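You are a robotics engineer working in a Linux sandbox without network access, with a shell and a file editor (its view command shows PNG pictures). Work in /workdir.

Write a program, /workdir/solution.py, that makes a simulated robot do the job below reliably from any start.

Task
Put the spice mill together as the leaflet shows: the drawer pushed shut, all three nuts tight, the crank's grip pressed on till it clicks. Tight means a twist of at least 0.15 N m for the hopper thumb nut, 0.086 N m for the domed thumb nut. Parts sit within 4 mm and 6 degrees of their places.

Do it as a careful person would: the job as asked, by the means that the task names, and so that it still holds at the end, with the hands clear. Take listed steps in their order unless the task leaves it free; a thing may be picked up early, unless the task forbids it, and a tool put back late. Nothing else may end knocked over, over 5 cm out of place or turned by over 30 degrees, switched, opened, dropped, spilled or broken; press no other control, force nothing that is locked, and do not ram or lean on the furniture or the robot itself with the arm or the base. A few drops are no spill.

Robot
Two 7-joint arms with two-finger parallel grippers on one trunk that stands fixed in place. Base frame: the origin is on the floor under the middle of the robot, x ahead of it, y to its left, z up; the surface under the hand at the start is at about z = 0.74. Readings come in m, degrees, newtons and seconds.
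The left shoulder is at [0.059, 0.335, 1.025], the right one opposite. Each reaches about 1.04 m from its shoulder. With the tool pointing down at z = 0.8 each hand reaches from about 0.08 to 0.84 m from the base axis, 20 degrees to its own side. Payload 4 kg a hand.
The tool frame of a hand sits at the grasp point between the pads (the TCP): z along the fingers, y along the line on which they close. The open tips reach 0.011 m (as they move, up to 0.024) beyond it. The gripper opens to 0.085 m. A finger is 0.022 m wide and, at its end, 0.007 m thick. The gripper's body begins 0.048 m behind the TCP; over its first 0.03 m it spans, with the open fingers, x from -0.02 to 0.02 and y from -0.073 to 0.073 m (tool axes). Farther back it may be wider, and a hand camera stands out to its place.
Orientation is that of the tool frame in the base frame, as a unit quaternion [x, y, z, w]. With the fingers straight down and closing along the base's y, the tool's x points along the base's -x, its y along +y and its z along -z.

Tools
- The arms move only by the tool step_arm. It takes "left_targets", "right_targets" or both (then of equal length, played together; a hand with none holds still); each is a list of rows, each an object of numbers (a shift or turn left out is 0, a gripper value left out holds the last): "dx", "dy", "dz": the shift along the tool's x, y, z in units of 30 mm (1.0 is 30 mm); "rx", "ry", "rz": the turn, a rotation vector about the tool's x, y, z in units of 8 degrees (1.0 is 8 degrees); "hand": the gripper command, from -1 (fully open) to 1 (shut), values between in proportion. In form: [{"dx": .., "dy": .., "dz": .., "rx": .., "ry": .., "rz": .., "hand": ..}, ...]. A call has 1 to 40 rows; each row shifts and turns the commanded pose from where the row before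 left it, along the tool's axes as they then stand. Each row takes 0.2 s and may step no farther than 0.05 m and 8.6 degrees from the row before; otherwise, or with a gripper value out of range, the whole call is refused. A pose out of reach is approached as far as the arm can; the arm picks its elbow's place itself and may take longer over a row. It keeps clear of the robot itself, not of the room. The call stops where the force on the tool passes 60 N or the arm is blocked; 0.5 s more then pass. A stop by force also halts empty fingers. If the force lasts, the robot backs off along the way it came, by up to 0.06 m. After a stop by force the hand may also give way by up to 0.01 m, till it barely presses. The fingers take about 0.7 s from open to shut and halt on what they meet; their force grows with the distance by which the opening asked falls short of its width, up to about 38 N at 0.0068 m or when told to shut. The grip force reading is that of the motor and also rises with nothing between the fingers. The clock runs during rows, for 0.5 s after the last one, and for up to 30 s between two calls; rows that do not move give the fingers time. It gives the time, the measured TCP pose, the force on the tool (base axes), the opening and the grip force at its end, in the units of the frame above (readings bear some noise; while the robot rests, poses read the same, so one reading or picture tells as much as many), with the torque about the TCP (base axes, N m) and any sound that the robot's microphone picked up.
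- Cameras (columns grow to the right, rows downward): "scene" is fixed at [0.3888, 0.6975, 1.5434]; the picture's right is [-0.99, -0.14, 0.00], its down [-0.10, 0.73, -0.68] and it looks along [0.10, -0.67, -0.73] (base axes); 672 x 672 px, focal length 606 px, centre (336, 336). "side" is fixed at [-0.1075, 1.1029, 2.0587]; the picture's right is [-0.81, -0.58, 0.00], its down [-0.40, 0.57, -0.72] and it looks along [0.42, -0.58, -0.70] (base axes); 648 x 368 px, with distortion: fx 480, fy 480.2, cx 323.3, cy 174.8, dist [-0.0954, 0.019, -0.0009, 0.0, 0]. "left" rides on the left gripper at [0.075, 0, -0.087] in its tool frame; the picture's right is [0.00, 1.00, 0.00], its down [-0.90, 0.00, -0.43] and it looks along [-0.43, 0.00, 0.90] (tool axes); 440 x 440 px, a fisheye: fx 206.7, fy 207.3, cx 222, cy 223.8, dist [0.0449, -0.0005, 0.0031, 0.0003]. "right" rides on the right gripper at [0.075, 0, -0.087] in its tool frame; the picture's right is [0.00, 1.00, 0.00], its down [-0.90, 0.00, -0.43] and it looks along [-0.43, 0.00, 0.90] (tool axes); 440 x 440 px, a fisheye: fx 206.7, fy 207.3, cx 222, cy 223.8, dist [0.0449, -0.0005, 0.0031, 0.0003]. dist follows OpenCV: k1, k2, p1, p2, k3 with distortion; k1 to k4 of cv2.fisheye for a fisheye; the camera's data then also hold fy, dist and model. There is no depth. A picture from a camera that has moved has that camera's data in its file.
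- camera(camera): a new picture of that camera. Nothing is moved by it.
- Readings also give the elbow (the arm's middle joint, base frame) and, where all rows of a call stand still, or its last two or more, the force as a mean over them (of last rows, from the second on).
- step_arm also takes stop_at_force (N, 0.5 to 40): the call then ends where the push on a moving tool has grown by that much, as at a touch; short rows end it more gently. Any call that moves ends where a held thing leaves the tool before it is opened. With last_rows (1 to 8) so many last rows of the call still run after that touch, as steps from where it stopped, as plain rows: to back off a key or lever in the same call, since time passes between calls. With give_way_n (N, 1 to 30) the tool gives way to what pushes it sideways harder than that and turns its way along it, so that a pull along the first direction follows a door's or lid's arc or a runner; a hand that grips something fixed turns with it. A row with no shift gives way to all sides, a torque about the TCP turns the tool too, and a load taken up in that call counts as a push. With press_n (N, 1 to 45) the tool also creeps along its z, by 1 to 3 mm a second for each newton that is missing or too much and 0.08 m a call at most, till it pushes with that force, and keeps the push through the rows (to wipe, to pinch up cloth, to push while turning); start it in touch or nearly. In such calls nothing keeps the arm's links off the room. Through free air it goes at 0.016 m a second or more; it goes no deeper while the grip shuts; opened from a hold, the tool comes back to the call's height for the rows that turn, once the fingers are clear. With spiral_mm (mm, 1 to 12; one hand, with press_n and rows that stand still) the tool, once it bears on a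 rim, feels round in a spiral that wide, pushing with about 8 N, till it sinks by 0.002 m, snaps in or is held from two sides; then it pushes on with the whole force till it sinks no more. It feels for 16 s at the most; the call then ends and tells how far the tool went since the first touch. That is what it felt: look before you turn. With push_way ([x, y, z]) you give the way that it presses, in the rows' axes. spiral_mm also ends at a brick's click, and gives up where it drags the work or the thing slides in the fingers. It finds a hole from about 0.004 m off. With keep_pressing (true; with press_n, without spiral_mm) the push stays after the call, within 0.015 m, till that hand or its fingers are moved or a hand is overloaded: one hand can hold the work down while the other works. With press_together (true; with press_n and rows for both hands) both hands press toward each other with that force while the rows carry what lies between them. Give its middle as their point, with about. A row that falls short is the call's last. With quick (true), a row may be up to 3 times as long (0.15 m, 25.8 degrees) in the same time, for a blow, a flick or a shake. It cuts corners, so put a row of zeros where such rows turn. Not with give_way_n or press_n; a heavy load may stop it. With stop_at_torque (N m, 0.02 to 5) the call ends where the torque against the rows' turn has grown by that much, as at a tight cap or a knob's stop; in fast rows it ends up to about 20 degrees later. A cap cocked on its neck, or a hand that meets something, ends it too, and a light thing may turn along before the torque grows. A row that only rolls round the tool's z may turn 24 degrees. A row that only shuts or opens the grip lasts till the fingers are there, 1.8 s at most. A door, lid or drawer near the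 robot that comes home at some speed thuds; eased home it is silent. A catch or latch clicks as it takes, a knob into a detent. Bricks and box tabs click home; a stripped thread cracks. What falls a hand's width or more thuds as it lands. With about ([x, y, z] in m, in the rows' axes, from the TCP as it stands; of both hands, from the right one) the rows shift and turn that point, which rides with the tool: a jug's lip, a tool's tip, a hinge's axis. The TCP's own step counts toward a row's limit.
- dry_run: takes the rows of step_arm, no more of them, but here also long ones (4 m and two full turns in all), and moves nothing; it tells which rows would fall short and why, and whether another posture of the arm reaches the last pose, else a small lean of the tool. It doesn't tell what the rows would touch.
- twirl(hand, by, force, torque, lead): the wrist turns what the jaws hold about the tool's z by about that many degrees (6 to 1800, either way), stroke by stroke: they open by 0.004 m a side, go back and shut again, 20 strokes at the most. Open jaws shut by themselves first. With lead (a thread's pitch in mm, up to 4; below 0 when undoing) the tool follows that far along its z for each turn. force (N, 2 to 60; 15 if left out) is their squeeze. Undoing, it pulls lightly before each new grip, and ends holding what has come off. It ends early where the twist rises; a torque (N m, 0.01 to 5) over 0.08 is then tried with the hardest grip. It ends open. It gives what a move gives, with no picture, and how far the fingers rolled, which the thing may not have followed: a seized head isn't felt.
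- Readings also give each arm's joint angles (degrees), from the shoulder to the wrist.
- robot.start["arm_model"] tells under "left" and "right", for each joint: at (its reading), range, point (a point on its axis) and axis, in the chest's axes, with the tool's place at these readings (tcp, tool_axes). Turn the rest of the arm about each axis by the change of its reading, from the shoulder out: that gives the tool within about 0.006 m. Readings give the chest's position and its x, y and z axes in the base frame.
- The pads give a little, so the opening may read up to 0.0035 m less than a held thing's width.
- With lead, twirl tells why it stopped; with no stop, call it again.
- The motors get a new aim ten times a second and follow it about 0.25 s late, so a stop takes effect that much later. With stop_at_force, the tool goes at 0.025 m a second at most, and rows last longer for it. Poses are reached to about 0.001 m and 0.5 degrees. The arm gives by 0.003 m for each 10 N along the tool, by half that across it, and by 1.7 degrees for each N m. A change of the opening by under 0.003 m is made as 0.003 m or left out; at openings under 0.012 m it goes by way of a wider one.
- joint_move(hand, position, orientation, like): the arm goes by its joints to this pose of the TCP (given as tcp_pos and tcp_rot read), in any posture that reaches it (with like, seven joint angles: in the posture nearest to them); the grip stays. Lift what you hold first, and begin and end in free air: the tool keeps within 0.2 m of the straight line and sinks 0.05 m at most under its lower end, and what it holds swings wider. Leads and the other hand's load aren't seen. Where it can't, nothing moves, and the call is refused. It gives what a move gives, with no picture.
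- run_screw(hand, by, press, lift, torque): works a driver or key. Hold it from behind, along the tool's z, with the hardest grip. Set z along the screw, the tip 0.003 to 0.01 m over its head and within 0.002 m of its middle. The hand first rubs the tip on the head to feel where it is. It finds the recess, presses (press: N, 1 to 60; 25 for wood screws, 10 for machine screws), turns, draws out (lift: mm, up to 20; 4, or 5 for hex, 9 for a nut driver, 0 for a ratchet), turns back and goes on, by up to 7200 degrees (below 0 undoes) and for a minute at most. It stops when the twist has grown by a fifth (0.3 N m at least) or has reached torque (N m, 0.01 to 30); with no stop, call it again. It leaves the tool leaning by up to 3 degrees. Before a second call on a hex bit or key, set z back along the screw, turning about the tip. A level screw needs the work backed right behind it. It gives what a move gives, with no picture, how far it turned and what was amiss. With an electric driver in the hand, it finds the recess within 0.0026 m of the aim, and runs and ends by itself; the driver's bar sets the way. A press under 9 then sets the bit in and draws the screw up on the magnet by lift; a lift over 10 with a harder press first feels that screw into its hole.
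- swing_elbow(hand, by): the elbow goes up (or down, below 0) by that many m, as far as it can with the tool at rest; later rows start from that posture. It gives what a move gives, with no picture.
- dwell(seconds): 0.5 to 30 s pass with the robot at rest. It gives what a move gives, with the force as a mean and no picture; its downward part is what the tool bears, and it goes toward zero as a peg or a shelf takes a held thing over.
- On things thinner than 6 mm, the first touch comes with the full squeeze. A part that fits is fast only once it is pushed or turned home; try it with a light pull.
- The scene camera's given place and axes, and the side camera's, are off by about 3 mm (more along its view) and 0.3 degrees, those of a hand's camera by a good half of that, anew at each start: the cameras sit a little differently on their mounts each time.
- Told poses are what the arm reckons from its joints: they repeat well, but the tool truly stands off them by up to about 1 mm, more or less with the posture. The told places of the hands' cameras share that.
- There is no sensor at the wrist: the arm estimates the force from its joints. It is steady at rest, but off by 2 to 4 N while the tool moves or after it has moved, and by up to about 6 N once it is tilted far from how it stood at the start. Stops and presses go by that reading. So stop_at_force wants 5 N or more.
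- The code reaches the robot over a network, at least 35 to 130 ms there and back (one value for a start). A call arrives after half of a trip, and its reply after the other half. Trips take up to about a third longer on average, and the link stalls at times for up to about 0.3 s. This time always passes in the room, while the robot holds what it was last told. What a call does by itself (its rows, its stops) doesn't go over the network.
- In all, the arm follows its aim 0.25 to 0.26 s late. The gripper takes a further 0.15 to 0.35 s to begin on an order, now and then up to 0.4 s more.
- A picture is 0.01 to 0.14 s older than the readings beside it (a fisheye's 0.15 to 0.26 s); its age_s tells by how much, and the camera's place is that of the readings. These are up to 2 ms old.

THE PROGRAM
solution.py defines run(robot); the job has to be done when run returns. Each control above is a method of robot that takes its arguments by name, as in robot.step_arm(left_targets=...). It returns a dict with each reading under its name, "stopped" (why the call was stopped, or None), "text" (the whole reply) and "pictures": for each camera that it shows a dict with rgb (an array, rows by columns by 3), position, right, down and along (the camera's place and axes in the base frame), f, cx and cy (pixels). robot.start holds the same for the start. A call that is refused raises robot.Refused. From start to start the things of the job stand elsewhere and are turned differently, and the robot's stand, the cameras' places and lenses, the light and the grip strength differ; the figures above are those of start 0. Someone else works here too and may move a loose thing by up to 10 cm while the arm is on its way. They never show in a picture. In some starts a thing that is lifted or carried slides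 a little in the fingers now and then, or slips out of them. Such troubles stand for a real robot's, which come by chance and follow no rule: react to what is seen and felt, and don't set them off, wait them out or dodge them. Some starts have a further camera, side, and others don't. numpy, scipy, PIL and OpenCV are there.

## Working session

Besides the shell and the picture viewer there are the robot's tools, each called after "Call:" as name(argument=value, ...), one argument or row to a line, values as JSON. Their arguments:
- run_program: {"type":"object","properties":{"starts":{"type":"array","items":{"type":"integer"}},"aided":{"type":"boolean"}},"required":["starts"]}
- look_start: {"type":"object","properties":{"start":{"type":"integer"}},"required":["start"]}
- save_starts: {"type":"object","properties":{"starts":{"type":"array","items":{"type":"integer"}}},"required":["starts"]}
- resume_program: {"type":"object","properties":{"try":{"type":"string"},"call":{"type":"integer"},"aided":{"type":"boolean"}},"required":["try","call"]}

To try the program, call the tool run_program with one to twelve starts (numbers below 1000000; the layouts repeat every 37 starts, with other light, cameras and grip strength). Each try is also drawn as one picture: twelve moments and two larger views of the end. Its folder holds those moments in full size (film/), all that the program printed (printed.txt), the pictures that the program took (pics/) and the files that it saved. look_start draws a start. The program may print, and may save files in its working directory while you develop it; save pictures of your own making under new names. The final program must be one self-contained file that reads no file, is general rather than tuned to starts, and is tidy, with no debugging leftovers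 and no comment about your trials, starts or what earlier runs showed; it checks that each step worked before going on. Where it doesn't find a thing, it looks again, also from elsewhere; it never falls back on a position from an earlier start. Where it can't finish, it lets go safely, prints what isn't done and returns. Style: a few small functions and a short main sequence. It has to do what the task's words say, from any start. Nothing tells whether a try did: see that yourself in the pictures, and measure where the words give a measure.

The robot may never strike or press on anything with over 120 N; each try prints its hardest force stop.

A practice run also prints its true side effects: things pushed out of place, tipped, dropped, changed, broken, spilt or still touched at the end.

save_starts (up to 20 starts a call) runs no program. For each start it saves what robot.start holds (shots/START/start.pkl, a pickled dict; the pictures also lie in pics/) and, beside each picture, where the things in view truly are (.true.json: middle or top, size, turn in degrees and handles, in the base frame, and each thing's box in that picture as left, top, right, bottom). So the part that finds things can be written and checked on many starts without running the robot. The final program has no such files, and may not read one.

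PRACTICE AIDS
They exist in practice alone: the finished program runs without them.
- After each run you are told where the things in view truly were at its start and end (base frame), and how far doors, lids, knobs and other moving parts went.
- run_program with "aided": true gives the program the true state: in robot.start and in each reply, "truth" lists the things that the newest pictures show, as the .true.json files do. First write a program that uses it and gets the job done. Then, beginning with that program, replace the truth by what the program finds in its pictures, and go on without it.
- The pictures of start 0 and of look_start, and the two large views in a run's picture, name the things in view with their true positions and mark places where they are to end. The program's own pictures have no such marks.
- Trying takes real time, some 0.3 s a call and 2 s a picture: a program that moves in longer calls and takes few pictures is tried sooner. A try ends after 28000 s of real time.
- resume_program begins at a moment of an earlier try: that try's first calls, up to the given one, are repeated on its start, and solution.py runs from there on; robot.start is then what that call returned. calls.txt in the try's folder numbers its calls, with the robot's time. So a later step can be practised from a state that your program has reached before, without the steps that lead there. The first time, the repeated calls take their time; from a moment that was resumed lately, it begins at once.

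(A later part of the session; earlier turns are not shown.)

```bash
cd /workdir; for d in runs/023*; do echo $d; tail -3 $d/log.txt; done; cat runs/023_start0/calllog.txt | cut -c1-220
```

```text
runs/023_start0
[43 55s] wall 1798122473.9305246 1798122513.6334753 39.702950954437256 2.027440821
runs/023_start1
[43 57s] wall 1798122446.7917686 1798122489.1761608 42.38439321517944 2.694740187
runs/023_start10
[43 60s] wall 1798122447.3116806 1798122491.2386916 43.927011489868164 2.674910753
runs/023_start11
[43 53s] wall 1798122473.4409475 1798122510.5933564 37.15240931510925 2.257842995
runs/023_start2
[43 53s] wall 1798122473.954375 1798122512.448047 38.493672132492065 2.367092644
runs/023_start3
[43 51s] wall 1798122447.295709 1798122487.9069996 40.61129117012024 2.848809279
runs/023_start4
[43 57s] wall 1798122418.5919263 1798122460.243483 41.6515576839447 2.915425315
runs/023_start5
[43 53s] wall 1798122444.717214 1798122484.5165725 39.79935884475708 2.803074937
runs/023_start6
[43 53s] wall 1798122420.5650525 1798122461.7605689 41.19551730155945 2.429850503
runs/023_start7
[43 52s] wall 1798122420.3645368 1798122460.3447568 39.980220794677734 2.722278244
runs/023_start8
[43 52s] wall 1798122473.8152397 1798122511.7367592 37.9215202331543 2.354023931
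runs/023_start9
[43 51s] wall 1798122420.480793 1798122459.9053955 39.42460298538208 2.712506529
3 6.3 joint_move {'hand': 'left'} p=[ 330.3  429.9 1020.7] w=85.2 F=[-0.6, 1.8, -0.2] T=[-0.22, -0.25, 0.08] j=[-33   0 -12 112   0  69  91]  
4 10.0 joint_move {'hand': 'right'} p=[ 330.4 -429.9 1020.3] w=85.2 F=[1.0, 0.5, 0.4] T=[0.15, 0.18, 0.14] j=[-29   0  -8 112   0  68  91]  
5 dry 'every row is in reach'
6 12.9 step_arm {'left_targets': 10} p=[379.7 269.7 900. ] w=85.2 F=[0.4, 2.8, -0.1] T=[-0.47, 0.11, 0.02] j=[ -7  16 -21 120   8  45  21]  
7 13.7 joint_move {'hand': 'left'} p=[379.8 270.1 900.2] w=85.2 F=[0.4, 2.6, -0.2] T=[-0.45, 0.11, 0.02] j=[ -7  16 -21 120   8  45  22]  
9 dry 'every row is in reach'
10 17.3 step_arm {'left_targets': 11} p=[610.1 270.  900. ] w=85.2 F=[1.6, 2.2, 0.8] T=[-0.5, 0.11, 0.02] j=[ -5  42 -21  75  15  66  43]  
11 18.2 joint_move {'hand': 'left'} p=[609.9 269.8 899.7] w=85.2 F=[1.5, 2.1, 0.3] T=[-0.46, 0.1, 0.03] j=[ -5  42 -21  75  15  65  43]  
13 dry 'every row is in reach'
14 21.5 step_arm {'left_targets': 10} p=[609.7  70.  899.7] w=85.2 F=[1.1, 2.0, 1.5] T=[-0.41, 0.05, 0.01] j=[ 16  49 -22  60  17  73  34]  
15 22.3 joint_move {'hand': 'left'} p=[609.5  69.9 899.9] w=85.2 F=[1.1, 1.9, 1.4] T=[-0.36, 0.08, 0.0] j=[ 16  49 -22  61  17  73  34]  
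17 dry 'every row is in reach'
18 25.9 step_arm {'left_targets': 11} p=[380.2  69.9 900.3] w=85.2 F=[0.5, 0.2, 0.1] T=[-0.08, -0.04, 0.08] j=[ 28  25 -14 105   8  51 -16]  
19 26.8 joint_move {'hand': 'left'} p=[380.3  69.8 900. ] w=85.2 F=[0.0, 0.5, -0.1] T=[-0.13, -0.11, 0.13] j=[ 28  25 -15 105   8  51 -16]  
21 dry 'every row is in reach'
22 31.7 step_arm {'left_targets': 18} p=[ 329.4  430.3 1020.8] w=85.2 F=[-2.2, 2.6, -0.4] T=[-0.42, -0.37, -0.11] j=[-18  -1   2 112   0  68  91]  
23 32.5 joint_move {'hand': 'left'} p=[ 329.9  430.2 1019.8] w=85.2 F=[-0.5, 1.9, 1.6] T=[-0.29, -0.15, -0.01] j=[-18  -1   2 112   0  68  90]  
24 dry 'every row is in reach'
25 35.5 step_arm {'right_targets': 10} p=[ 379.7 -269.7  900. ] w=85.2 F=[0.8, 1.0, 0.1] T=[-0.14, 0.07, -0.04] j=[ -4  15 -18 120   7  45  22]  
26 36.3 joint_move {'hand': 'right'} p=[ 379.5 -269.6  900. ] w=85.2 F=[0.8, 1.1, 0.1] T=[-0.15, 0.06, -0.04] j=[ -4  15 -18 121   7  45  22]  
28 dry 'every row is in reach'
29 39.8 step_arm {'right_targets': 11} p=[ 609.5 -269.4  899.3] w=85.2 F=[-0.2, 0.1, 0.0] T=[0.12, -0.05, 0.13] j=[ -4  42 -18  75  14  65  44]  
30 40.6 joint_move {'hand': 'right'} p=[ 609.4 -269.6  899.8] w=85.2 F=[-0.1, -0.2, 0.6] T=[0.11, 0.06, 0.09] j=[ -4  42 -18  76  14  65  44]  
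32 dry 'every row is in reach'
33 44.0 step_arm {'right_targets': 10} p=[610.5 -70.  900.4] w=85.2 F=[1.2, 0.1, 0.2] T=[-0.08, 0.1, -0.02] j=[ 17  49 -19  60  15  73  36]  
34 44.8 joint_move {'hand': 'right'} p=[610.2 -70.  900.2] w=85.2 F=[1.2, 0.2, 0.4] T=[0.03, 0.17, -0.02] j=[ 17  49 -19  60  15  73  36]  
36 dry 'every row is in reach'
37 48.3 step_arm {'right_targets': 11} p=[379.3 -70.3 899.6] w=85.2 F=[0.4, 0.1, -0.2] T=[0.26, 0.0, -0.03] j=[ 30  24 -12 106   7  50 -16]  
38 49.1 joint_move {'hand': 'right'} p=[380. -70. 900.] w=85.2 F=[0.8, -0.1, -1.0] T=[0.18, 0.02, -0.08] j=[ 30  25 -12 105   7  51 -16]  
40 dry 'every row is in reach'
41 54.1 step_arm {'right_targets': 18} p=[ 329.3 -430.4 1020.6] w=85.2 F=[0.9, 1.0, 0.2] T=[-0.05, 0.17, -0.01] j=[-16  -1   5 113   0  68  91]  
42 55.1 joint_move {'hand': 'right'} p=[ 329.4 -429.7 1020.4] w=85.2 F=[1.2, 1.0, 0.3] T=[-0.07, 0.17, -0.02] j=[-16  -1   5 113   0  68  90]  
```

Call:
run_program(
  starts=[12,13,14,15,16,17,18,19,20,21,22,23],
  aided=true,
)

```text
start 12: the program ran to its end; ended at 52 s after 43 calls; force stops 0; side effects: none; picture: runs/024_start12/film.png
truly, at the start (base frame, m): mill case middle [0.532, 0.166, 0.794], turned -72.0 degrees; mill drawer middle [0.46, 0.374, 0.774], turned -162.0 degrees; grinding ring middle [0.714, 0.061, 0.756], turned -79.0 degrees; mill spindle middle [0.638, 0.316, 0.795], turned -144.0 degrees; hopper middle [0.691, -0.079, 0.779], turned 103.0 degrees; mill crank middle [0.463, -0.031, 0.77], turned -88.0 degrees; hopper thumb nut middle [0.446, -0.26, 0.748], turned -36.0 degrees; hopper thumb nut middle [0.391, 0.22, 0.76], turned 175.0 degrees; domed thumb nut middle [0.733, 0.121, 0.752], turned -47.0 degrees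; crank grip middle [0.555, -0.228, 0.752], turned 175.0 degrees; grey work board middle [0.536, 0.139, 0.75], turned -87.0 degrees
truly, at the end (base frame, m): mill case middle [0.532, 0.166, 0.794], turned -72.0 degrees; mill drawer middle [0.46, 0.374, 0.774], turned -162.0 degrees; grinding ring middle [0.714, 0.061, 0.756], turned -79.0 degrees; mill spindle middle [0.638, 0.316, 0.795], turned -144.0 degrees; hopper middle [0.691, -0.079, 0.779], turned 103.0 degrees; mill crank middle [0.463, -0.031, 0.77], turned -88.0 degrees; hopper thumb nut middle [0.446, -0.26, 0.748], turned -36.0 degrees; hopper thumb nut middle [0.391, 0.22, 0.76], turned 175.0 degrees; domed thumb nut middle [0.733, 0.121, 0.752], turned -47.0 degrees; crank grip middle [0.555, -0.228, 0.752], turned 175.0 degrees; impeller middle [0.529, -0.695, 0.758], turned -90.0 degrees; grey work board middle [0.536, 0.139, 0.75], turned -87.0 degrees

start 13: the program ran to its end; ended at 52 s after 43 calls; force stops 0; side effects: none; picture: runs/024_start13/film.png
truly, at the start (base frame, m): mill case middle [0.569, 0.102, 0.794], turned 62.0 degrees; mill drawer middle [0.495, 0.346, 0.774], turned -134.0 degrees; grinding ring middle [0.73, 0.046, 0.754], turned 129.0 degrees; mill spindle middle [0.725, 0.182, 0.783], turned -42.0 degrees; hopper middle [0.674, -0.155, 0.779], turned 113.0 degrees; mill crank middle [0.468, -0.076, 0.77], turned -89.0 degrees; hopper thumb nut middle [0.724, 0.12, 0.748], turned -146.0 degrees; hopper thumb nut middle [0.388, 0.099, 0.76], turned -179.0 degrees; domed thumb nut middle [0.439, -0.265, 0.75], turned -85.0 degrees; crank grip middle [0.434, 0.063, 0.765], turned 23.0 degrees; grey work board middle [0.545, 0.092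, 0.75], turned -89.0 degrees
truly, at the end (base frame, m): mill case middle [0.569, 0.102, 0.794], turned 62.0 degrees; mill drawer middle [0.495, 0.346, 0.774], turned -134.0 degrees; grinding ring middle [0.73, 0.046, 0.754], turned 129.0 degrees; mill spindle middle [0.725, 0.182, 0.783], turned -42.0 degrees; hopper middle [0.674, -0.155, 0.779], turned 113.0 degrees; mill crank middle [0.468, -0.076, 0.77], turned -89.0 degrees; hopper thumb nut middle [0.724, 0.12, 0.748], turned -146.0 degrees; hopper thumb nut middle [0.388, 0.099, 0.76], turned -179.0 degrees; domed thumb nut middle [0.439, -0.265, 0.75], turned -85.0 degrees; crank grip middle [0.434, 0.063, 0.765], turned 23.0 degrees; impeller middle [0.529, -0.695, 0.758], turned -90.0 degrees; impeller thumb nut middle [0.629, -0.64, 0.754], turned -90.0 degrees

start 14: the program ran to its end; ended at 55 s after 43 calls; force stops 0; side effects: none; picture: runs/024_start14/film.png
truly, at the start (base frame, m): mill case middle [0.459, 0.121, 0.794], turned 169.0 degrees; mill drawer middle [0.509, 0.389, 0.774], turned 122.0 degrees; grinding ring middle [0.724, 0.14, 0.76], turned -146.0 degrees; mill spindle middle [0.767, 0.394, 0.749], turned -78.0 degrees; hopper middle [0.6, -0.155, 0.779], turned -174.0 degrees; mill crank middle [0.493, -0.034, 0.77], turned -86.0 degrees; hopper thumb nut middle [0.592, -0.051, 0.76], turned -83.0 degrees; hopper thumb nut middle [0.66, 0.216, 0.76], turned -73.0 degrees; domed thumb nut middle [0.375, -0.042, 0.752], turned -142.0 degrees; crank grip middle [0.758, -0.033, 0.752], turned 17.0 degrees; grey work board middle [0.561, 0.138, 0.75], turned -86.0 degrees
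truly, at the end (base frame, m): mill case middle [0.459, 0.121, 0.794], turned 169.0 degrees; mill drawer middle [0.509, 0.389, 0.774], turned 122.0 degrees; grinding ring middle [0.724, 0.14, 0.76], turned -146.0 degrees; mill spindle middle [0.767, 0.394, 0.749], turned -78.0 degrees; hopper middle [0.6, -0.155, 0.779], turned -174.0 degrees; mill crank middle [0.493, -0.034, 0.77], turned -86.0 degrees; hopper thumb nut middle [0.592, -0.051, 0.76], turned -83.0 degrees; hopper thumb nut middle [0.66, 0.216, 0.76], turned -73.0 degrees; domed thumb nut middle [0.375, -0.042, 0.752], turned -142.0 degrees; crank grip middle [0.758, -0.033, 0.752], turned 17.0 degrees; impeller middle [0.529, -0.595, 0.758], turned -90.0 degrees; impeller thumb nut middle [0.629, -0.54, 0.754], turned -90.0 degrees

start 15: the program ran to its end; ended at 51 s after 43 calls; force stops 0; side effects: none; picture: runs/024_start15/film.png
truly, at the start (base frame, m): mill case middle [0.604, 0.106, 0.794], turned -94.0 degrees; mill drawer middle [0.712, 0.421, 0.771], turned 110.0 degrees; grinding ring middle [0.715, 0.253, 0.76], turned 154.0 degrees; mill spindle middle [0.442, 0.185, 0.795], turned 3.0 degrees; hopper middle [0.667, -0.189, 0.779], turned -32.0 degrees; mill crank middle [0.478, -0.053, 0.77], turned -94.0 degrees; hopper thumb nut middle [0.46, -0.258, 0.748], turned 92.0 degrees; hopper thumb nut middle [0.414, 0.128, 0.76], turned -8.0 degrees; domed thumb nut middle [0.389, 0.081, 0.75], turned -95.0 degrees; crank grip middle [0.707, -0.062, 0.765], turned 90.0 degrees; grey work board middle [0.569, 0.108, 0.75], turned -94.0 degrees
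truly, at the end (base frame, m): mill case middle [0.604, 0.106, 0.794], turned -94.0 degrees; mill drawer middle [0.712, 0.421, 0.771], turned 110.0 degrees; grinding ring middle [0.715, 0.253, 0.76], turned 154.0 degrees; mill spindle middle [0.442, 0.185, 0.795], turned 3.0 degrees; hopper middle [0.667, -0.189, 0.779], turned -32.0 degrees; mill crank middle [0.478, -0.053, 0.77], turned -94.0 degrees; hopper thumb nut middle [0.46, -0.258, 0.748], turned 92.0 degrees; hopper thumb nut middle [0.414, 0.128, 0.76], turned -8.0 degrees; domed thumb nut middle [0.389, 0.081, 0.75], turned -95.0 degrees; crank grip middle [0.707, -0.062, 0.765], turned 90.0 degrees; impeller middle [0.529, -0.695, 0.758], turned -90.0 degrees; impeller thumb nut middle [0.629, -0.64, 0.754], turned -90.0 degrees

start 16: the program ran to its end; ended at 52 s after 43 calls; force stops 0; side effects: none; picture: runs/024_start16/film.png
truly, at the start (base frame, m): mill case middle [0.735, 0.135, 0.794], turned -84.0 degrees; mill drawer middle [0.606, 0.328, 0.774], turned 118.0 degrees; grinding ring middle [0.785, -0.069, 0.748], turned -21.0 degrees; mill spindle middle [0.5, 0.177, 0.795], turned 69.0 degrees; hopper middle [0.687, -0.24, 0.779], turned 70.0 degrees; mill crank middle [0.51, -0.104, 0.77], turned -97.0 degrees; hopper thumb nut middle [0.412, 0.098, 0.751], turned -114.0 degrees; hopper thumb nut middle [0.455, -0.034, 0.76], turned -69.0 degrees; domed thumb nut middle [0.456, -0.246, 0.75], turned 91.0 degrees; crank grip middle [0.514, -0.271, 0.752], turned -151.0 degrees; grey work board middle [0.61, 0.052, 0.75], turned -97.0 degrees
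truly, at the end (base frame, m): mill case middle [0.735, 0.135, 0.794], turned -84.0 degrees; mill drawer middle [0.606, 0.328, 0.774], turned 118.0 degrees; grinding ring middle [0.785, -0.069, 0.748], turned -21.0 degrees; mill spindle middle [0.5, 0.177, 0.795], turned 69.0 degrees; hopper middle [0.687, -0.24, 0.779], turned 70.0 degrees; mill crank middle [0.51, -0.104, 0.77], turned -97.0 degrees; hopper thumb nut middle [0.412, 0.098, 0.751], turned -114.0 degrees; hopper thumb nut middle [0.455, -0.034, 0.76], turned -69.0 degrees; domed thumb nut middle [0.456, -0.246, 0.75], turned 91.0 degrees; crank grip middle [0.514, -0.271, 0.752], turned -151.0 degrees

start 17: the program ran to its end; ended at 52 s after 43 calls; force stops 0; side effects: none; picture: runs/024_start17/film.png
truly, at the start (base frame, m): mill case middle [0.71, 0.13, 0.794], turned 89.0 degrees; mill drawer middle [0.608, 0.353, 0.774], turned 143.0 degrees; grinding ring middle [0.736, 0.373, 0.76], turned 45.0 degrees; mill spindle middle [0.586, 0.057, 0.795], turned 78.0 degrees; hopper middle [0.75, -0.16, 0.779], turned 105.0 degrees; mill crank middle [0.548, -0.085, 0.77], turned -90.0 degrees; hopper thumb nut middle [0.494, -0.31, 0.748], turned 145.0 degrees; hopper thumb nut middle [0.54, 0.094, 0.76], turned -71.0 degrees; domed thumb nut middle [0.614, -0.142, 0.762], turned -149.0 degrees; crank grip middle [0.48, -0.074, 0.765], turned 115.0 degrees; grey work board middle [0.628, 0.082, 0.75], turned -90.0 degrees
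truly, at the end (base frame, m): mill case middle [0.71, 0.13, 0.794], turned 89.0 degrees; mill drawer middle [0.608, 0.353, 0.774], turned 143.0 degrees; grinding ring middle [0.736, 0.373, 0.76], turned 45.0 degrees; mill spindle middle [0.586, 0.057, 0.795], turned 78.0 degrees; hopper middle [0.75, -0.16, 0.779], turned 105.0 degrees; mill crank middle [0.548, -0.085, 0.77], turned -90.0 degrees; hopper thumb nut middle [0.494, -0.31, 0.748], turned 145.0 degrees; hopper thumb nut middle [0.54, 0.094, 0.76], turned -71.0 degrees; domed thumb nut middle [0.614, -0.142, 0.762], turned -149.0 degrees; crank grip middle [0.48, -0.074, 0.765], turned 115.0 degrees

start 18: the program ran to its end; ended at 60 s after 43 calls; force stops 0; side effects: none; picture: runs/024_start18/film.png
truly, at the start (base frame, m): mill case middle [0.353, -0.039, 0.794], turned 167.0 degrees; mill drawer middle [0.396, 0.195, 0.774], turned 85.0 degrees; grinding ring middle [0.512, 0.175, 0.76], turned 98.0 degrees; mill spindle middle [0.539, -0.047, 0.795], turned 33.0 degrees; hopper middle [0.517, -0.242, 0.779], turned -96.0 degrees; mill crank middle [0.35, -0.201, 0.77], turned -96.0 degrees; hopper thumb nut middle [0.412, -0.359, 0.751], turned 174.0 degrees; hopper thumb nut middle [0.495, 0.001, 0.76], turned -50.0 degrees; domed thumb nut middle [0.383, -0.264, 0.762], turned 156.0 degrees; crank grip middle [0.464, -0.073, 0.765], turned 0.0 degrees; leaflet middle [0.766, -0.022, 0.873], turned -87.0 degrees; grey work board middle [0.447, -0.043, 0.75], turned -96.0 degrees; impeller thumb nut middle [0.529, -0.69, 0.754], turned -90.0 degrees
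truly, at the end (base frame, m): mill case middle [0.353, -0.039, 0.794], turned 167.0 degrees; mill drawer middle [0.396, 0.195, 0.774], turned 85.0 degrees; grinding ring middle [0.512, 0.175, 0.76], turned 98.0 degrees; mill spindle middle [0.539, -0.047, 0.795], turned 33.0 degrees; hopper middle [0.517, -0.242, 0.779], turned -96.0 degrees; mill crank middle [0.35, -0.201, 0.77], turned -96.0 degrees; hopper thumb nut middle [0.412, -0.359, 0.751], turned 174.0 degrees; hopper thumb nut middle [0.495, 0.001, 0.76], turned -50.0 degrees; domed thumb nut middle [0.383, -0.264, 0.762], turned 156.0 degrees; crank grip middle [0.464, -0.073, 0.765], turned 0.0 degrees; impeller thumb nut middle [0.529, -0.69, 0.754], turned -90.0 degrees; impeller middle [0.429, -0.745, 0.758], turned -90.0 degrees

start 19: the program ran to its end; ended at 56 s after 43 calls; force stops 0; side effects: none; picture: runs/024_start19/film.png
truly, at the start (base frame, m): mill case middle [0.712, 0.082, 0.794], turned -92.0 degrees; mill drawer middle [0.528, 0.205, 0.774], turned 9.0 degrees; grinding ring middle [0.67, 0.207, 0.76], turned -31.0 degrees; mill spindle middle [0.764, 0.379, 0.795], turned 116.0 degrees; hopper middle [0.76, -0.111, 0.779], turned -92.0 degrees; mill crank middle [0.591, -0.081, 0.77], turned -92.0 degrees; hopper thumb nut middle [0.661, -0.101, 0.76], turned -97.0 degrees; hopper thumb nut middle [0.6, 0.061, 0.76], turned 127.0 degrees; domed thumb nut middle [0.512, -0.093, 0.762], turned 25.0 degrees; crank grip middle [0.598, 0.008, 0.764], turned -177.0 degrees; grey work board middle [0.678, 0.083, 0.75], turned -92.0 degrees
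truly, at the end (base frame, m): mill case middle [0.712, 0.082, 0.794], turned -92.0 degrees; mill drawer middle [0.528, 0.205, 0.774], turned 9.0 degrees; grinding ring middle [0.67, 0.207, 0.76], turned -31.0 degrees; mill spindle middle [0.764, 0.379, 0.795], turned 116.0 degrees; hopper middle [0.76, -0.111, 0.779], turned -92.0 degrees; mill crank middle [0.591, -0.081, 0.77], turned -92.0 degrees; hopper thumb nut middle [0.661, -0.101, 0.76], turned -97.0 degrees; hopper thumb nut middle [0.6, 0.061, 0.76], turned 127.0 degrees; domed thumb nut middle [0.512, -0.093, 0.762], turned 25.0 degrees; crank grip middle [0.598, 0.008, 0.764], turned -177.0 degrees

start 20: the program ran to its end; ended at 53 s after 43 calls; force stops 0; side effects: none; picture: runs/024_start20/film.png
truly, at the start (base frame, m): mill case middle [0.472, 0.12, 0.794], turned -168.0 degrees; mill drawer middle [0.465, 0.292, 0.774], turned -94.0 degrees; grinding ring middle [0.736, 0.276, 0.755], turned -98.0 degrees; mill spindle middle [0.638, 0.393, 0.795], turned 67.0 degrees; hopper middle [0.702, 0.104, 0.779], turned -85.0 degrees; mill crank middle [0.45, -0.051, 0.77], turned -94.0 degrees; hopper thumb nut middle [0.493, -0.186, 0.76], turned -134.0 degrees; hopper thumb nut middle [0.576, -0.214, 0.751], turned -2.0 degrees; domed thumb nut middle [0.398, -0.007, 0.762], turned 122.0 degrees; crank grip middle [0.61, 0.108, 0.765], turned -27.0 degrees; grey work board middle [0.543, 0.109, 0.75], turned -94.0 degrees
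truly, at the end (base frame, m): mill case middle [0.472, 0.12, 0.794], turned -168.0 degrees; mill drawer middle [0.465, 0.292, 0.774], turned -94.0 degrees; grinding ring middle [0.736, 0.276, 0.755], turned -98.0 degrees; mill spindle middle [0.638, 0.393, 0.795], turned 67.0 degrees; hopper middle [0.702, 0.104, 0.779], turned -85.0 degrees; mill crank middle [0.45, -0.051, 0.77], turned -94.0 degrees; hopper thumb nut middle [0.493, -0.186, 0.76], turned -134.0 degrees; hopper thumb nut middle [0.576, -0.214, 0.751], turned -2.0 degrees; domed thumb nut middle [0.398, -0.007, 0.762], turned 122.0 degrees; crank grip middle [0.61, 0.108, 0.765], turned -27.0 degrees; impeller middle [0.529, -0.695, 0.758], turned -90.0 degrees; impeller thumb nut middle [0.629, -0.64, 0.754], turned -90.0 degrees

start 21: the program ran to its end; ended at 62 s after 43 calls; force stops 0; side effects: none; picture: runs/024_start21/film.png
truly, at the start (base frame, m): mill case middle [0.591, 0.188, 0.794], turned -93.0 degrees; mill drawer middle [0.455, 0.328, 0.774], turned -91.0 degrees; grinding ring middle [0.577, 0.473, 0.76], turned 124.0 degrees; mill spindle middle [0.713, 0.157, 0.795], turned 110.0 degrees; hopper middle [0.637, -0.004, 0.779], turned -93.0 degrees; mill crank middle [0.468, 0.027, 0.77], turned -93.0 degrees; hopper thumb nut middle [0.728, -0.038, 0.751], turned -88.0 degrees; hopper thumb nut middle [0.546, -0.124, 0.748], turned -124.0 degrees; domed thumb nut middle [0.444, 0.124, 0.762], turned -96.0 degrees; crank grip middle [0.409, -0.065, 0.765], turned 178.0 degrees; grey work board middle [0.556, 0.19, 0.75], turned -93.0 degrees
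truly, at the end (base frame, m): mill case middle [0.591, 0.188, 0.794], turned -93.0 degrees; mill drawer middle [0.455, 0.328, 0.774], turned -91.0 degrees; grinding ring middle [0.577, 0.473, 0.76], turned 124.0 degrees; mill spindle middle [0.713, 0.157, 0.795], turned 110.0 degrees; hopper middle [0.637, -0.004, 0.779], turned -93.0 degrees; mill crank middle [0.468, 0.027, 0.77], turned -93.0 degrees; hopper thumb nut middle [0.728, -0.038, 0.751], turned -88.0 degrees; hopper thumb nut middle [0.546, -0.124, 0.748], turned -124.0 degrees; domed thumb nut middle [0.444, 0.124, 0.762], turned -96.0 degrees; crank grip middle [0.409, -0.065, 0.765], turned 178.0 degrees; impeller middle [0.529, -0.645, 0.758], turned -90.0 degrees; impeller thumb nut middle [0.629, -0.59, 0.754], turned -90.0 degrees; grey work board middle [0.556, 0.19, 0.75], turned -93.0 degrees

start 22: the program ran to its end; ended at 55 s after 43 calls; force stops 0; side effects: none; picture: runs/024_start22/film.png
truly, at the start (base frame, m): mill case middle [0.527, -0.028, 0.794], turned 167.0 degrees; mill drawer middle [0.355, 0.077, 0.774], turned -79.0 degrees; grinding ring middle [0.65, 0.227, 0.758], turned 51.0 degrees; mill spindle middle [0.715, -0.052, 0.768], turned 104.0 degrees; hopper middle [0.595, -0.227, 0.779], turned 103.0 degrees; mill crank middle [0.415, -0.18, 0.77], turned -88.0 degrees; hopper thumb nut middle [0.523, 0.152, 0.76], turned -161.0 degrees; hopper thumb nut middle [0.444, 0.143, 0.76], turned -2.0 degrees; domed thumb nut middle [0.34, -0.148, 0.762], turned -165.0 degrees; crank grip middle [0.472, -0.223, 0.765], turned -6.0 degrees; grey work board middle [0.489, -0.01, 0.75], turned -88.0 degrees
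truly, at the end (base frame, m): mill case middle [0.527, -0.028, 0.794], turned 167.0 degrees; mill drawer middle [0.355, 0.077, 0.774], turned -79.0 degrees; grinding ring middle [0.65, 0.227, 0.758], turned 51.0 degrees; mill spindle middle [0.715, -0.052, 0.768], turned 104.0 degrees; hopper middle [0.595, -0.227, 0.779], turned 103.0 degrees; mill crank middle [0.415, -0.18, 0.77], turned -88.0 degrees; hopper thumb nut middle [0.523, 0.152, 0.76], turned -161.0 degrees; hopper thumb nut middle [0.444, 0.143, 0.76], turned -2.0 degrees; domed thumb nut middle [0.34, -0.148, 0.762], turned -165.0 degrees; crank grip middle [0.472, -0.223, 0.765], turned -6.0 degrees; impeller middle [0.479, -0.745, 0.758], turned -90.0 degrees; impeller thumb nut middle [0.579, -0.69, 0.754], turned -90.0 degrees

start 23: the program ran to its end; ended at 60 s after 43 calls; force stops 0; side effects: none; picture: runs/024_start23/film.png
truly, at the start (base frame, m): mill case middle [0.706, 0.18, 0.794], turned -89.0 degrees; mill drawer middle [0.53, 0.361, 0.774], turned -34.0 degrees; grinding ring middle [0.791, 0.309, 0.758], turned -135.0 degrees; mill spindle middle [0.845, 0.163, 0.783], turned -113.0 degrees; hopper middle [0.707, -0.011, 0.779], turned -173.0 degrees; mill crank middle [0.538, -0.046, 0.77], turned -91.0 degrees; hopper thumb nut middle [0.546, 0.045, 0.76], turned 50.0 degrees; hopper thumb nut middle [0.601, 0.096, 0.76], turned 7.0 degrees; domed thumb nut middle [0.484, 0.088, 0.762], turned -105.0 degrees; crank grip middle [0.575, -0.221, 0.753], turned 163.0 degrees; grey work board middle [0.62, 0.12, 0.75], turned -90.0 degrees
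truly, at the end (base frame, m): mill case middle [0.706, 0.18, 0.794], turned -89.0 degrees; mill drawer middle [0.53, 0.361, 0.774], turned -34.0 degrees; grinding ring middle [0.791, 0.309, 0.758], turned -135.0 degrees; mill spindle middle [0.845, 0.163, 0.783], turned -113.0 degrees; hopper middle [0.707, -0.011, 0.779], turned -173.0 degrees; mill crank middle [0.538, -0.046, 0.77], turned -91.0 degrees; hopper thumb nut middle [0.546, 0.045, 0.76], turned 50.0 degrees; hopper thumb nut middle [0.601, 0.096, 0.76], turned 7.0 degrees; domed thumb nut middle [0.484, 0.088, 0.762], turned -105.0 degrees; crank grip middle [0.575, -0.221, 0.753], turned 163.0 degrees
```

Call:
run_program(
  starts=[24,25,26,28,29,30,31,32,33,34,35,36],
  aided=true,
)

```text
start 24: the program ran to its end; ended at 56 s after 43 calls; force stops 0; side effects: none; picture: runs/025_start24/film.png
truly, at the start (base frame, m): mill case middle [0.455, 0.056, 0.794], turned -180.0 degrees; mill drawer middle [0.494, 0.226, 0.774], turned 97.0 degrees; grinding ring middle [0.625, 0.192, 0.754], turned -7.0 degrees; mill spindle middle [0.671, 0.007, 0.767], turned 100.0 degrees; hopper middle [0.574, -0.153, 0.779], turned -90.0 degrees; mill crank middle [0.385, -0.143, 0.77], turned -86.0 degrees; hopper thumb nut middle [0.288, 0.107, 0.76], turned -8.0 degrees; hopper thumb nut middle [0.401, -0.061, 0.76], turned -5.0 degrees; domed thumb nut middle [0.256, -0.093, 0.751], turned -2.0 degrees; crank grip middle [0.403, -0.367, 0.753], turned -39.0 degrees; leaflet middle [0.779, -0.086, 0.873], turned -96.0 degrees; grey work board middle [0.453, 0.029, 0.75], turned -86.0 degrees
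truly, at the end (base frame, m): mill case middle [0.455, 0.056, 0.794], turned -180.0 degrees; mill drawer middle [0.494, 0.226, 0.774], turned 97.0 degrees; grinding ring middle [0.625, 0.192, 0.754], turned -7.0 degrees; mill spindle middle [0.671, 0.007, 0.767], turned 100.0 degrees; hopper middle [0.574, -0.153, 0.779], turned -90.0 degrees; mill crank middle [0.385, -0.143, 0.77], turned -86.0 degrees; hopper thumb nut middle [0.288, 0.107, 0.76], turned -8.0 degrees; hopper thumb nut middle [0.401, -0.061, 0.76], turned -5.0 degrees; domed thumb nut middle [0.256, -0.093, 0.751], turned -3.0 degrees; crank grip middle [0.403, -0.367, 0.753], turned -39.0 degrees

start 25: the program ran to its end; ended at 55 s after 43 calls; force stops 0; side effects: none; picture: runs/025_start25/film.png
truly, at the start (base frame, m): mill case middle [0.556, 0.036, 0.794], turned 76.0 degrees; mill drawer middle [0.479, 0.181, 0.774], turned -91.0 degrees; grinding ring middle [0.509, 0.281, 0.76], turned -37.0 degrees; mill spindle middle [0.736, 0.066, 0.783], turned -16.0 degrees; hopper middle [0.613, -0.273, 0.779], turned 91.0 degrees; mill crank middle [0.457, -0.146, 0.77], turned -91.0 degrees; hopper thumb nut middle [0.58, -0.097, 0.76], turned 101.0 degrees; hopper thumb nut middle [0.411, -0.134, 0.76], turned 50.0 degrees; domed thumb nut middle [0.377, -0.078, 0.762], turned -98.0 degrees; crank grip middle [0.431, 0.031, 0.765], turned 179.0 degrees; grey work board middle [0.54, 0.02, 0.75], turned -91.0 degrees
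truly, at the end (base frame, m): mill case middle [0.556, 0.036, 0.794], turned 76.0 degrees; mill drawer middle [0.479, 0.181, 0.774], turned -91.0 degrees; grinding ring middle [0.509, 0.281, 0.76], turned -37.0 degrees; mill spindle middle [0.736, 0.066, 0.783], turned -16.0 degrees; hopper middle [0.613, -0.273, 0.779], turned 91.0 degrees; mill crank middle [0.457, -0.146, 0.77], turned -91.0 degrees; hopper thumb nut middle [0.58, -0.097, 0.76], turned 101.0 degrees; hopper thumb nut middle [0.411, -0.134, 0.76], turned 50.0 degrees; domed thumb nut middle [0.377, -0.078, 0.762], turned -98.0 degrees; crank grip middle [0.431, 0.031, 0.765], turned 179.0 degrees; impeller middle [0.529, -0.695, 0.758], turned -90.0 degrees; impeller thumb nut middle [0.629, -0.64, 0.754], turned -90.0 degrees

start 26: the program ran to its end; ended at 50 s after 43 calls; force stops 0; side effects: none; picture: runs/025_start26/film.png
truly, at the start (base frame, m): mill case middle [0.685, 0.118, 0.794], turned 153.0 degrees; mill drawer middle [0.687, 0.389, 0.774], turned 146.0 degrees; grinding ring middle [0.527, 0.063, 0.76], turned 11.0 degrees; mill spindle middle [0.553, 0.122, 0.795], turned -85.0 degrees; hopper middle [0.671, -0.078, 0.779], turned -90.0 degrees; mill crank middle [0.501, -0.054, 0.77], turned -90.0 degrees; hopper thumb nut middle [0.759, -0.081, 0.748], turned 133.0 degrees; hopper thumb nut middle [0.42, -0.008, 0.76], turned 21.0 degrees; domed thumb nut middle [0.434, -0.129, 0.762], turned 161.0 degrees; crank grip middle [0.59, -0.182, 0.765], turned 11.0 degrees; grey work board middle [0.582, 0.113, 0.75], turned -90.0 degrees
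truly, at the end (base frame, m): mill case middle [0.685, 0.118, 0.794], turned 153.0 degrees; mill drawer middle [0.687, 0.389, 0.774], turned 146.0 degrees; grinding ring middle [0.527, 0.063, 0.76], turned 11.0 degrees; mill spindle middle [0.553, 0.122, 0.795], turned -85.0 degrees; hopper middle [0.671, -0.078, 0.779], turned -90.0 degrees; mill crank middle [0.501, -0.054, 0.77], turned -90.0 degrees; hopper thumb nut middle [0.759, -0.081, 0.748], turned 133.0 degrees; hopper thumb nut middle [0.42, -0.008, 0.76], turned 21.0 degrees; domed thumb nut middle [0.434, -0.129, 0.762], turned 161.0 degrees; crank grip middle [0.59, -0.182, 0.765], turned 11.0 degrees; impeller middle [0.579, -0.695, 0.758], turned -90.0 degrees

start 28: the program ran to its end; ended at 51 s after 43 calls; force stops 0; side effects: none; picture: runs/025_start28/film.png
truly, at the start (base frame, m): mill case middle [0.354, 0.089, 0.794], turned -1.0 degrees; mill drawer middle [0.52, 0.16, 0.774], turned 41.0 degrees; grinding ring middle [0.525, 0.019, 0.76], turned 155.0 degrees; mill spindle middle [0.589, 0.029, 0.795], turned -136.0 degrees; hopper middle [0.268, -0.088, 0.776], turned 96.0 degrees; mill crank middle [0.365, -0.109, 0.77], turned -91.0 degrees; hopper thumb nut middle [0.49, -0.129, 0.76], turned -3.0 degrees; hopper thumb nut middle [0.451, -0.236, 0.76], turned 4.0 degrees; domed thumb nut middle [0.624, -0.109, 0.75], turned 108.0 degrees; crank grip middle [0.629, -0.056, 0.758], turned -87.0 degrees; grey work board middle [0.448, 0.056, 0.75], turned -91.0 degrees
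truly, at the end (base frame, m): mill case middle [0.354, 0.089, 0.794], turned -1.0 degrees; mill drawer middle [0.52, 0.16, 0.774], turned 41.0 degrees; grinding ring middle [0.525, 0.019, 0.76], turned 155.0 degrees; mill spindle middle [0.589, 0.029, 0.795], turned -136.0 degrees; hopper middle [0.268, -0.088, 0.776], turned 96.0 degrees; mill crank middle [0.365, -0.109, 0.77], turned -91.0 degrees; hopper thumb nut middle [0.49, -0.129, 0.76], turned -3.0 degrees; hopper thumb nut middle [0.451, -0.236, 0.76], turned 4.0 degrees; domed thumb nut middle [0.624, -0.109, 0.75], turned 108.0 degrees; crank grip middle [0.629, -0.056, 0.758], turned -87.0 degrees

start 29: the program ran to its end; ended at 53 s after 43 calls; force stops 0; side effects: none; picture: runs/025_start29/film.png
truly, at the start (base frame, m): mill case middle [0.407, 0.019, 0.794], turned 5.0 degrees; mill drawer middle [0.391, 0.226, 0.774], turned 146.0 degrees; grinding ring middle [0.662, 0.136, 0.754], turned -59.0 degrees; mill spindle middle [0.531, 0.249, 0.795], turned -179.0 degrees; hopper middle [0.625, -0.207, 0.779], turned -84.0 degrees; mill crank middle [0.401, -0.145, 0.77], turned -89.0 degrees; hopper thumb nut middle [0.373, -0.329, 0.748], turned 25.0 degrees; hopper thumb nut middle [0.343, -0.31, 0.748], turned -76.0 degrees; domed thumb nut middle [0.471, -0.125, 0.762], turned 116.0 degrees; crank grip middle [0.451, -0.329, 0.753], turned 58.0 degrees; grey work board middle [0.48, 0.023, 0.75], turned -89.0 degrees
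truly, at the end (base frame, m): mill case middle [0.407, 0.019, 0.794], turned 5.0 degrees; mill drawer middle [0.391, 0.226, 0.774], turned 146.0 degrees; grinding ring middle [0.662, 0.136, 0.754], turned -59.0 degrees; mill spindle middle [0.531, 0.249, 0.795], turned -179.0 degrees; hopper middle [0.625, -0.207, 0.779], turned -84.0 degrees; mill crank middle [0.401, -0.145, 0.77], turned -89.0 degrees; hopper thumb nut middle [0.373, -0.329, 0.748], turned 25.0 degrees; hopper thumb nut middle [0.343, -0.31, 0.748], turned -76.0 degrees; domed thumb nut middle [0.471, -0.125, 0.762], turned 116.0 degrees; crank grip middle [0.451, -0.329, 0.753], turned 58.0 degrees; impeller middle [0.479, -0.745, 0.758], turned -90.0 degrees; impeller thumb nut middle [0.579, -0.69, 0.754], turned -90.0 degrees

start 30: the program ran to its end; ended at 52 s after 43 calls; force stops 0; side effects: none; picture: runs/025_start30/film.png
truly, at the start (base frame, m): mill case middle [0.563, 0.018, 0.794], turned -106.0 degrees; mill drawer middle [0.346, 0.154, 0.774], turned -49.0 degrees; grinding ring middle [0.524, 0.248, 0.76], turned -69.0 degrees; mill spindle middle [0.599, 0.212, 0.795], turned 151.0 degrees; hopper middle [0.541, -0.212, 0.779], turned -89.0 degrees; mill crank middle [0.351, -0.151, 0.77], turned -92.0 degrees; hopper thumb nut middle [0.461, -0.148, 0.76], turned -94.0 degrees; hopper thumb nut middle [0.38, -0.374, 0.748], turned -146.0 degrees; domed thumb nut middle [0.438, 0.033, 0.762], turned 158.0 degrees; crank grip middle [0.249, -0.351, 0.752], turned -24.0 degrees; grey work board middle [0.437, 0.013, 0.75], turned -92.0 degrees; leaflet middle [0.792, -0.122, 0.873], turned -91.0 degrees
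truly, at the end (base frame, m): mill case middle [0.563, 0.018, 0.794], turned -106.0 degrees; mill drawer middle [0.346, 0.154, 0.774], turned -49.0 degrees; grinding ring middle [0.524, 0.248, 0.76], turned -69.0 degrees; mill spindle middle [0.599, 0.212, 0.795], turned 151.0 degrees; hopper middle [0.541, -0.212, 0.779], turned -89.0 degrees; mill crank middle [0.351, -0.151, 0.77], turned -92.0 degrees; hopper thumb nut middle [0.461, -0.148, 0.76], turned -94.0 degrees; hopper thumb nut middle [0.38, -0.374, 0.748], turned -146.0 degrees; domed thumb nut middle [0.438, 0.033, 0.762], turned 158.0 degrees; crank grip middle [0.249, -0.351, 0.752], turned -24.0 degrees

start 31: the program ran to its end; ended at 54 s after 43 calls; force stops 0; side effects: none; picture: runs/025_start31/film.png
truly, at the start (base frame, m): mill case middle [0.5, 0.218, 0.794], turned 81.0 degrees; mill drawer middle [0.465, 0.401, 0.774], turned 99.0 degrees; grinding ring middle [0.6, 0.428, 0.76], turned -10.0 degrees; mill spindle middle [0.691, 0.299, 0.795], turned 128.0 degrees; hopper middle [0.676, 0.01, 0.779], turned -91.0 degrees; mill crank middle [0.504, 0.067, 0.77], turned -91.0 degrees; hopper thumb nut middle [0.44, -0.016, 0.76], turned 8.0 degrees; hopper thumb nut middle [0.631, 0.187, 0.76], turned 86.0 degrees; domed thumb nut middle [0.551, -0.091, 0.751], turned -29.0 degrees; crank grip middle [0.425, -0.083, 0.752], turned -85.0 degrees; grey work board middle [0.587, 0.232, 0.75], turned -91.0 degrees
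truly, at the end (base frame, m): mill case middle [0.5, 0.218, 0.794], turned 81.0 degrees; mill drawer middle [0.465, 0.401, 0.774], turned 99.0 degrees; grinding ring middle [0.6, 0.428, 0.76], turned -10.0 degrees; mill spindle middle [0.691, 0.299, 0.795], turned 128.0 degrees; hopper middle [0.676, 0.01, 0.779], turned -91.0 degrees; mill crank middle [0.504, 0.067, 0.77], turned -91.0 degrees; hopper thumb nut middle [0.44, -0.016, 0.76], turned 8.0 degrees; hopper thumb nut middle [0.631, 0.187, 0.76], turned 86.0 degrees; domed thumb nut middle [0.551, -0.091, 0.751], turned -29.0 degrees; crank grip middle [0.425, -0.083, 0.752], turned -85.0 degrees; impeller middle [0.579, -0.595, 0.758], turned -90.0 degrees; grey work board middle [0.587, 0.232, 0.75], turned -91.0 degrees

start 32: the program ran to its end; ended at 53 s after 43 calls; force stops 0; side effects: none; picture: runs/025_start32/film.png
truly, at the start (base frame, m): mill case middle [0.587, 0.014, 0.794], turned -95.0 degrees; mill drawer middle [0.466, 0.255, 0.774], turned 134.0 degrees; grinding ring middle [0.606, 0.179, 0.76], turned -53.0 degrees; mill spindle middle [0.618, 0.243, 0.795], turned 28.0 degrees; hopper middle [0.625, -0.181, 0.779], turned -95.0 degrees; mill crank middle [0.458, -0.143, 0.77], turned -95.0 degrees; hopper thumb nut middle [0.482, -0.013, 0.76], turned 82.0 degrees; hopper thumb nut middle [0.733, -0.186, 0.751], turned -97.0 degrees; domed thumb nut middle [0.376, 0.053, 0.75], turned -94.0 degrees; crank grip middle [0.519, -0.253, 0.765], turned -79.0 degrees; grey work board middle [0.552, 0.017, 0.75], turned -95.0 degrees
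truly, at the end (base frame, m): mill case middle [0.587, 0.014, 0.794], turned -95.0 degrees; mill drawer middle [0.466, 0.255, 0.774], turned 134.0 degrees; grinding ring middle [0.606, 0.179, 0.76], turned -53.0 degrees; mill spindle middle [0.618, 0.243, 0.795], turned 28.0 degrees; hopper middle [0.625, -0.181, 0.779], turned -95.0 degrees; mill crank middle [0.458, -0.143, 0.77], turned -95.0 degrees; hopper thumb nut middle [0.482, -0.013, 0.76], turned 82.0 degrees; hopper thumb nut middle [0.733, -0.186, 0.751], turned -97.0 degrees; domed thumb nut middle [0.376, 0.053, 0.75], turned -94.0 degrees; crank grip middle [0.519, -0.253, 0.765], turned -79.0 degrees; impeller middle [0.529, -0.695, 0.758], turned -90.0 degrees

start 33: the program ran to its end; ended at 59 s after 43 calls; force stops 0; side effects: none; picture: runs/025_start33/film.png
truly, at the start (base frame, m): mill case middle [0.545, 0.139, 0.794], turned -91.0 degrees; mill drawer middle [0.609, 0.442, 0.774], turned 20.0 degrees; grinding ring middle [0.623, 0.315, 0.76], turned 104.0 degrees; mill spindle middle [0.776, 0.286, 0.769], turned 138.0 degrees; hopper middle [0.48, -0.179, 0.776], turned -78.0 degrees; mill crank middle [0.489, -0.017, 0.77], turned -88.0 degrees; hopper thumb nut middle [0.7, 0.125, 0.76], turned 94.0 degrees; hopper thumb nut middle [0.593, -0.159, 0.751], turned 149.0 degrees; domed thumb nut middle [0.703, -0.085, 0.762], turned -16.0 degrees; crank grip middle [0.356, 0.031, 0.758], turned -59.0 degrees; grey work board middle [0.562, 0.153, 0.75], turned -88.0 degrees
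truly, at the end (base frame, m): mill case middle [0.545, 0.139, 0.794], turned -91.0 degrees; mill drawer middle [0.609, 0.442, 0.774], turned 20.0 degrees; grinding ring middle [0.623, 0.315, 0.76], turned 104.0 degrees; mill spindle middle [0.776, 0.286, 0.769], turned 138.0 degrees; hopper middle [0.48, -0.179, 0.776], turned -78.0 degrees; mill crank middle [0.489, -0.017, 0.77], turned -88.0 degrees; hopper thumb nut middle [0.7, 0.125, 0.76], turned 94.0 degrees; hopper thumb nut middle [0.593, -0.159, 0.751], turned 149.0 degrees; domed thumb nut middle [0.703, -0.085, 0.762], turned -16.0 degrees; crank grip middle [0.356, 0.031, 0.758], turned -59.0 degrees; impeller middle [0.529, -0.645, 0.758], turned -90.0 degrees; impeller thumb nut middle [0.629, -0.59, 0.754], turned -90.0 degrees

start 34: the program ran to its end; ended at 52 s after 43 calls; force stops 0; side effects: none; picture: runs/025_start34/film.png
truly, at the start (base frame, m): mill case middle [0.581, 0.12, 0.794], turned -5.0 degrees; mill drawer middle [0.49, 0.371, 0.774], turned -162.0 degrees; grinding ring middle [0.461, 0.151, 0.76], turned 116.0 degrees; mill spindle middle [0.66, 0.29, 0.795], turned 47.0 degrees; hopper middle [0.704, -0.07, 0.779], turned 117.0 degrees; mill crank middle [0.486, -0.042, 0.77], turned -90.0 degrees; hopper thumb nut middle [0.446, -0.113, 0.76], turned -86.0 degrees; hopper thumb nut middle [0.793, 0.076, 0.748], turned 45.0 degrees; domed thumb nut middle [0.668, -0.203, 0.75], turned 170.0 degrees; crank grip middle [0.494, -0.204, 0.753], turned 155.0 degrees; grey work board middle [0.566, 0.124, 0.75], turned -90.0 degrees
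truly, at the end (base frame, m): mill case middle [0.581, 0.12, 0.794], turned -5.0 degrees; mill drawer middle [0.49, 0.371, 0.774], turned -162.0 degrees; grinding ring middle [0.461, 0.151, 0.76], turned 116.0 degrees; mill spindle middle [0.66, 0.29, 0.795], turned 47.0 degrees; hopper middle [0.704, -0.07, 0.779], turned 117.0 degrees; mill crank middle [0.486, -0.042, 0.77], turned -90.0 degrees; hopper thumb nut middle [0.446, -0.113, 0.76], turned -86.0 degrees; hopper thumb nut middle [0.793, 0.076, 0.748], turned 45.0 degrees; domed thumb nut middle [0.668, -0.203, 0.75], turned 170.0 degrees; crank grip middle [0.494, -0.204, 0.753], turned 155.0 degrees; impeller middle [0.579, -0.645, 0.758], turned -90.0 degrees

start 35: the program ran to its end; ended at 54 s after 43 calls; force stops 0; side effects: none; picture: runs/025_start35/film.png
truly, at the start (base frame, m): mill case middle [0.474, -0.006, 0.794], turned -87.0 degrees; mill drawer middle [0.344, 0.167, 0.774], turned 33.0 degrees; grinding ring middle [0.54, 0.309, 0.756], turned 105.0 degrees; mill spindle middle [0.476, 0.134, 0.795], turned 99.0 degrees; hopper middle [0.54, -0.193, 0.779], turned -87.0 degrees; mill crank middle [0.369, -0.18, 0.77], turned -87.0 degrees; hopper thumb nut middle [0.324, -0.225, 0.76], turned 41.0 degrees; hopper thumb nut middle [0.38, -0.353, 0.748], turned -160.0 degrees; domed thumb nut middle [0.441, -0.297, 0.762], turned 103.0 degrees; crank grip middle [0.626, -0.031, 0.752], turned 12.0 degrees; leaflet middle [0.766, -0.142, 0.873], turned -87.0 degrees; grey work board middle [0.439, -0.008, 0.75], turned -87.0 degrees
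truly, at the end (base frame, m): mill case middle [0.474, -0.006, 0.794], turned -87.0 degrees; mill drawer middle [0.344, 0.167, 0.774], turned 33.0 degrees; grinding ring middle [0.54, 0.309, 0.756], turned 105.0 degrees; mill spindle middle [0.476, 0.134, 0.795], turned 99.0 degrees; hopper middle [0.54, -0.193, 0.779], turned -87.0 degrees; mill crank middle [0.369, -0.18, 0.77], turned -87.0 degrees; hopper thumb nut middle [0.324, -0.225, 0.76], turned 41.0 degrees; hopper thumb nut middle [0.38, -0.353, 0.748], turned -160.0 degrees; domed thumb nut middle [0.441, -0.297, 0.762], turned 103.0 degrees; crank grip middle [0.626, -0.031, 0.752], turned 12.0 degrees

start 36: the program ran to its end; ended at 51 s after 43 calls; force stops 0; side effects: none; picture: runs/025_start36/film.png
truly, at the start (base frame, m): mill case middle [0.621, 0.085, 0.794], turned -88.0 degrees; mill drawer middle [0.465, 0.154, 0.774], turned 175.0 degrees; grinding ring middle [0.758, 0.132, 0.757], turned 153.0 degrees; mill spindle middle [0.675, 0.271, 0.795], turned 12.0 degrees; hopper middle [0.72, -0.151, 0.779], turned -106.0 degrees; mill crank middle [0.511, -0.085, 0.77], turned -89.0 degrees; hopper thumb nut middle [0.41, -0.051, 0.748], turned -53.0 degrees; hopper thumb nut middle [0.565, -0.333, 0.748], turned -168.0 degrees; domed thumb nut middle [0.575, -0.105, 0.762], turned 63.0 degrees; crank grip middle [0.485, -0.248, 0.753], turned -150.0 degrees; grey work board middle [0.586, 0.084, 0.75], turned -88.0 degrees
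truly, at the end (base frame, m): mill case middle [0.621, 0.085, 0.794], turned -88.0 degrees; mill drawer middle [0.465, 0.154, 0.774], turned 175.0 degrees; grinding ring middle [0.758, 0.132, 0.757], turned 153.0 degrees; mill spindle middle [0.675, 0.271, 0.795], turned 12.0 degrees; hopper middle [0.72, -0.151, 0.779], turned -106.0 degrees; mill crank middle [0.511, -0.085, 0.77], turned -89.0 degrees; hopper thumb nut middle [0.41, -0.051, 0.748], turned -53.0 degrees; hopper thumb nut middle [0.565, -0.333, 0.748], turned -168.0 degrees; domed thumb nut middle [0.575, -0.105, 0.762], turned 63.0 degrees; crank grip middle [0.485, -0.248, 0.753], turned -150.0 degrees
```

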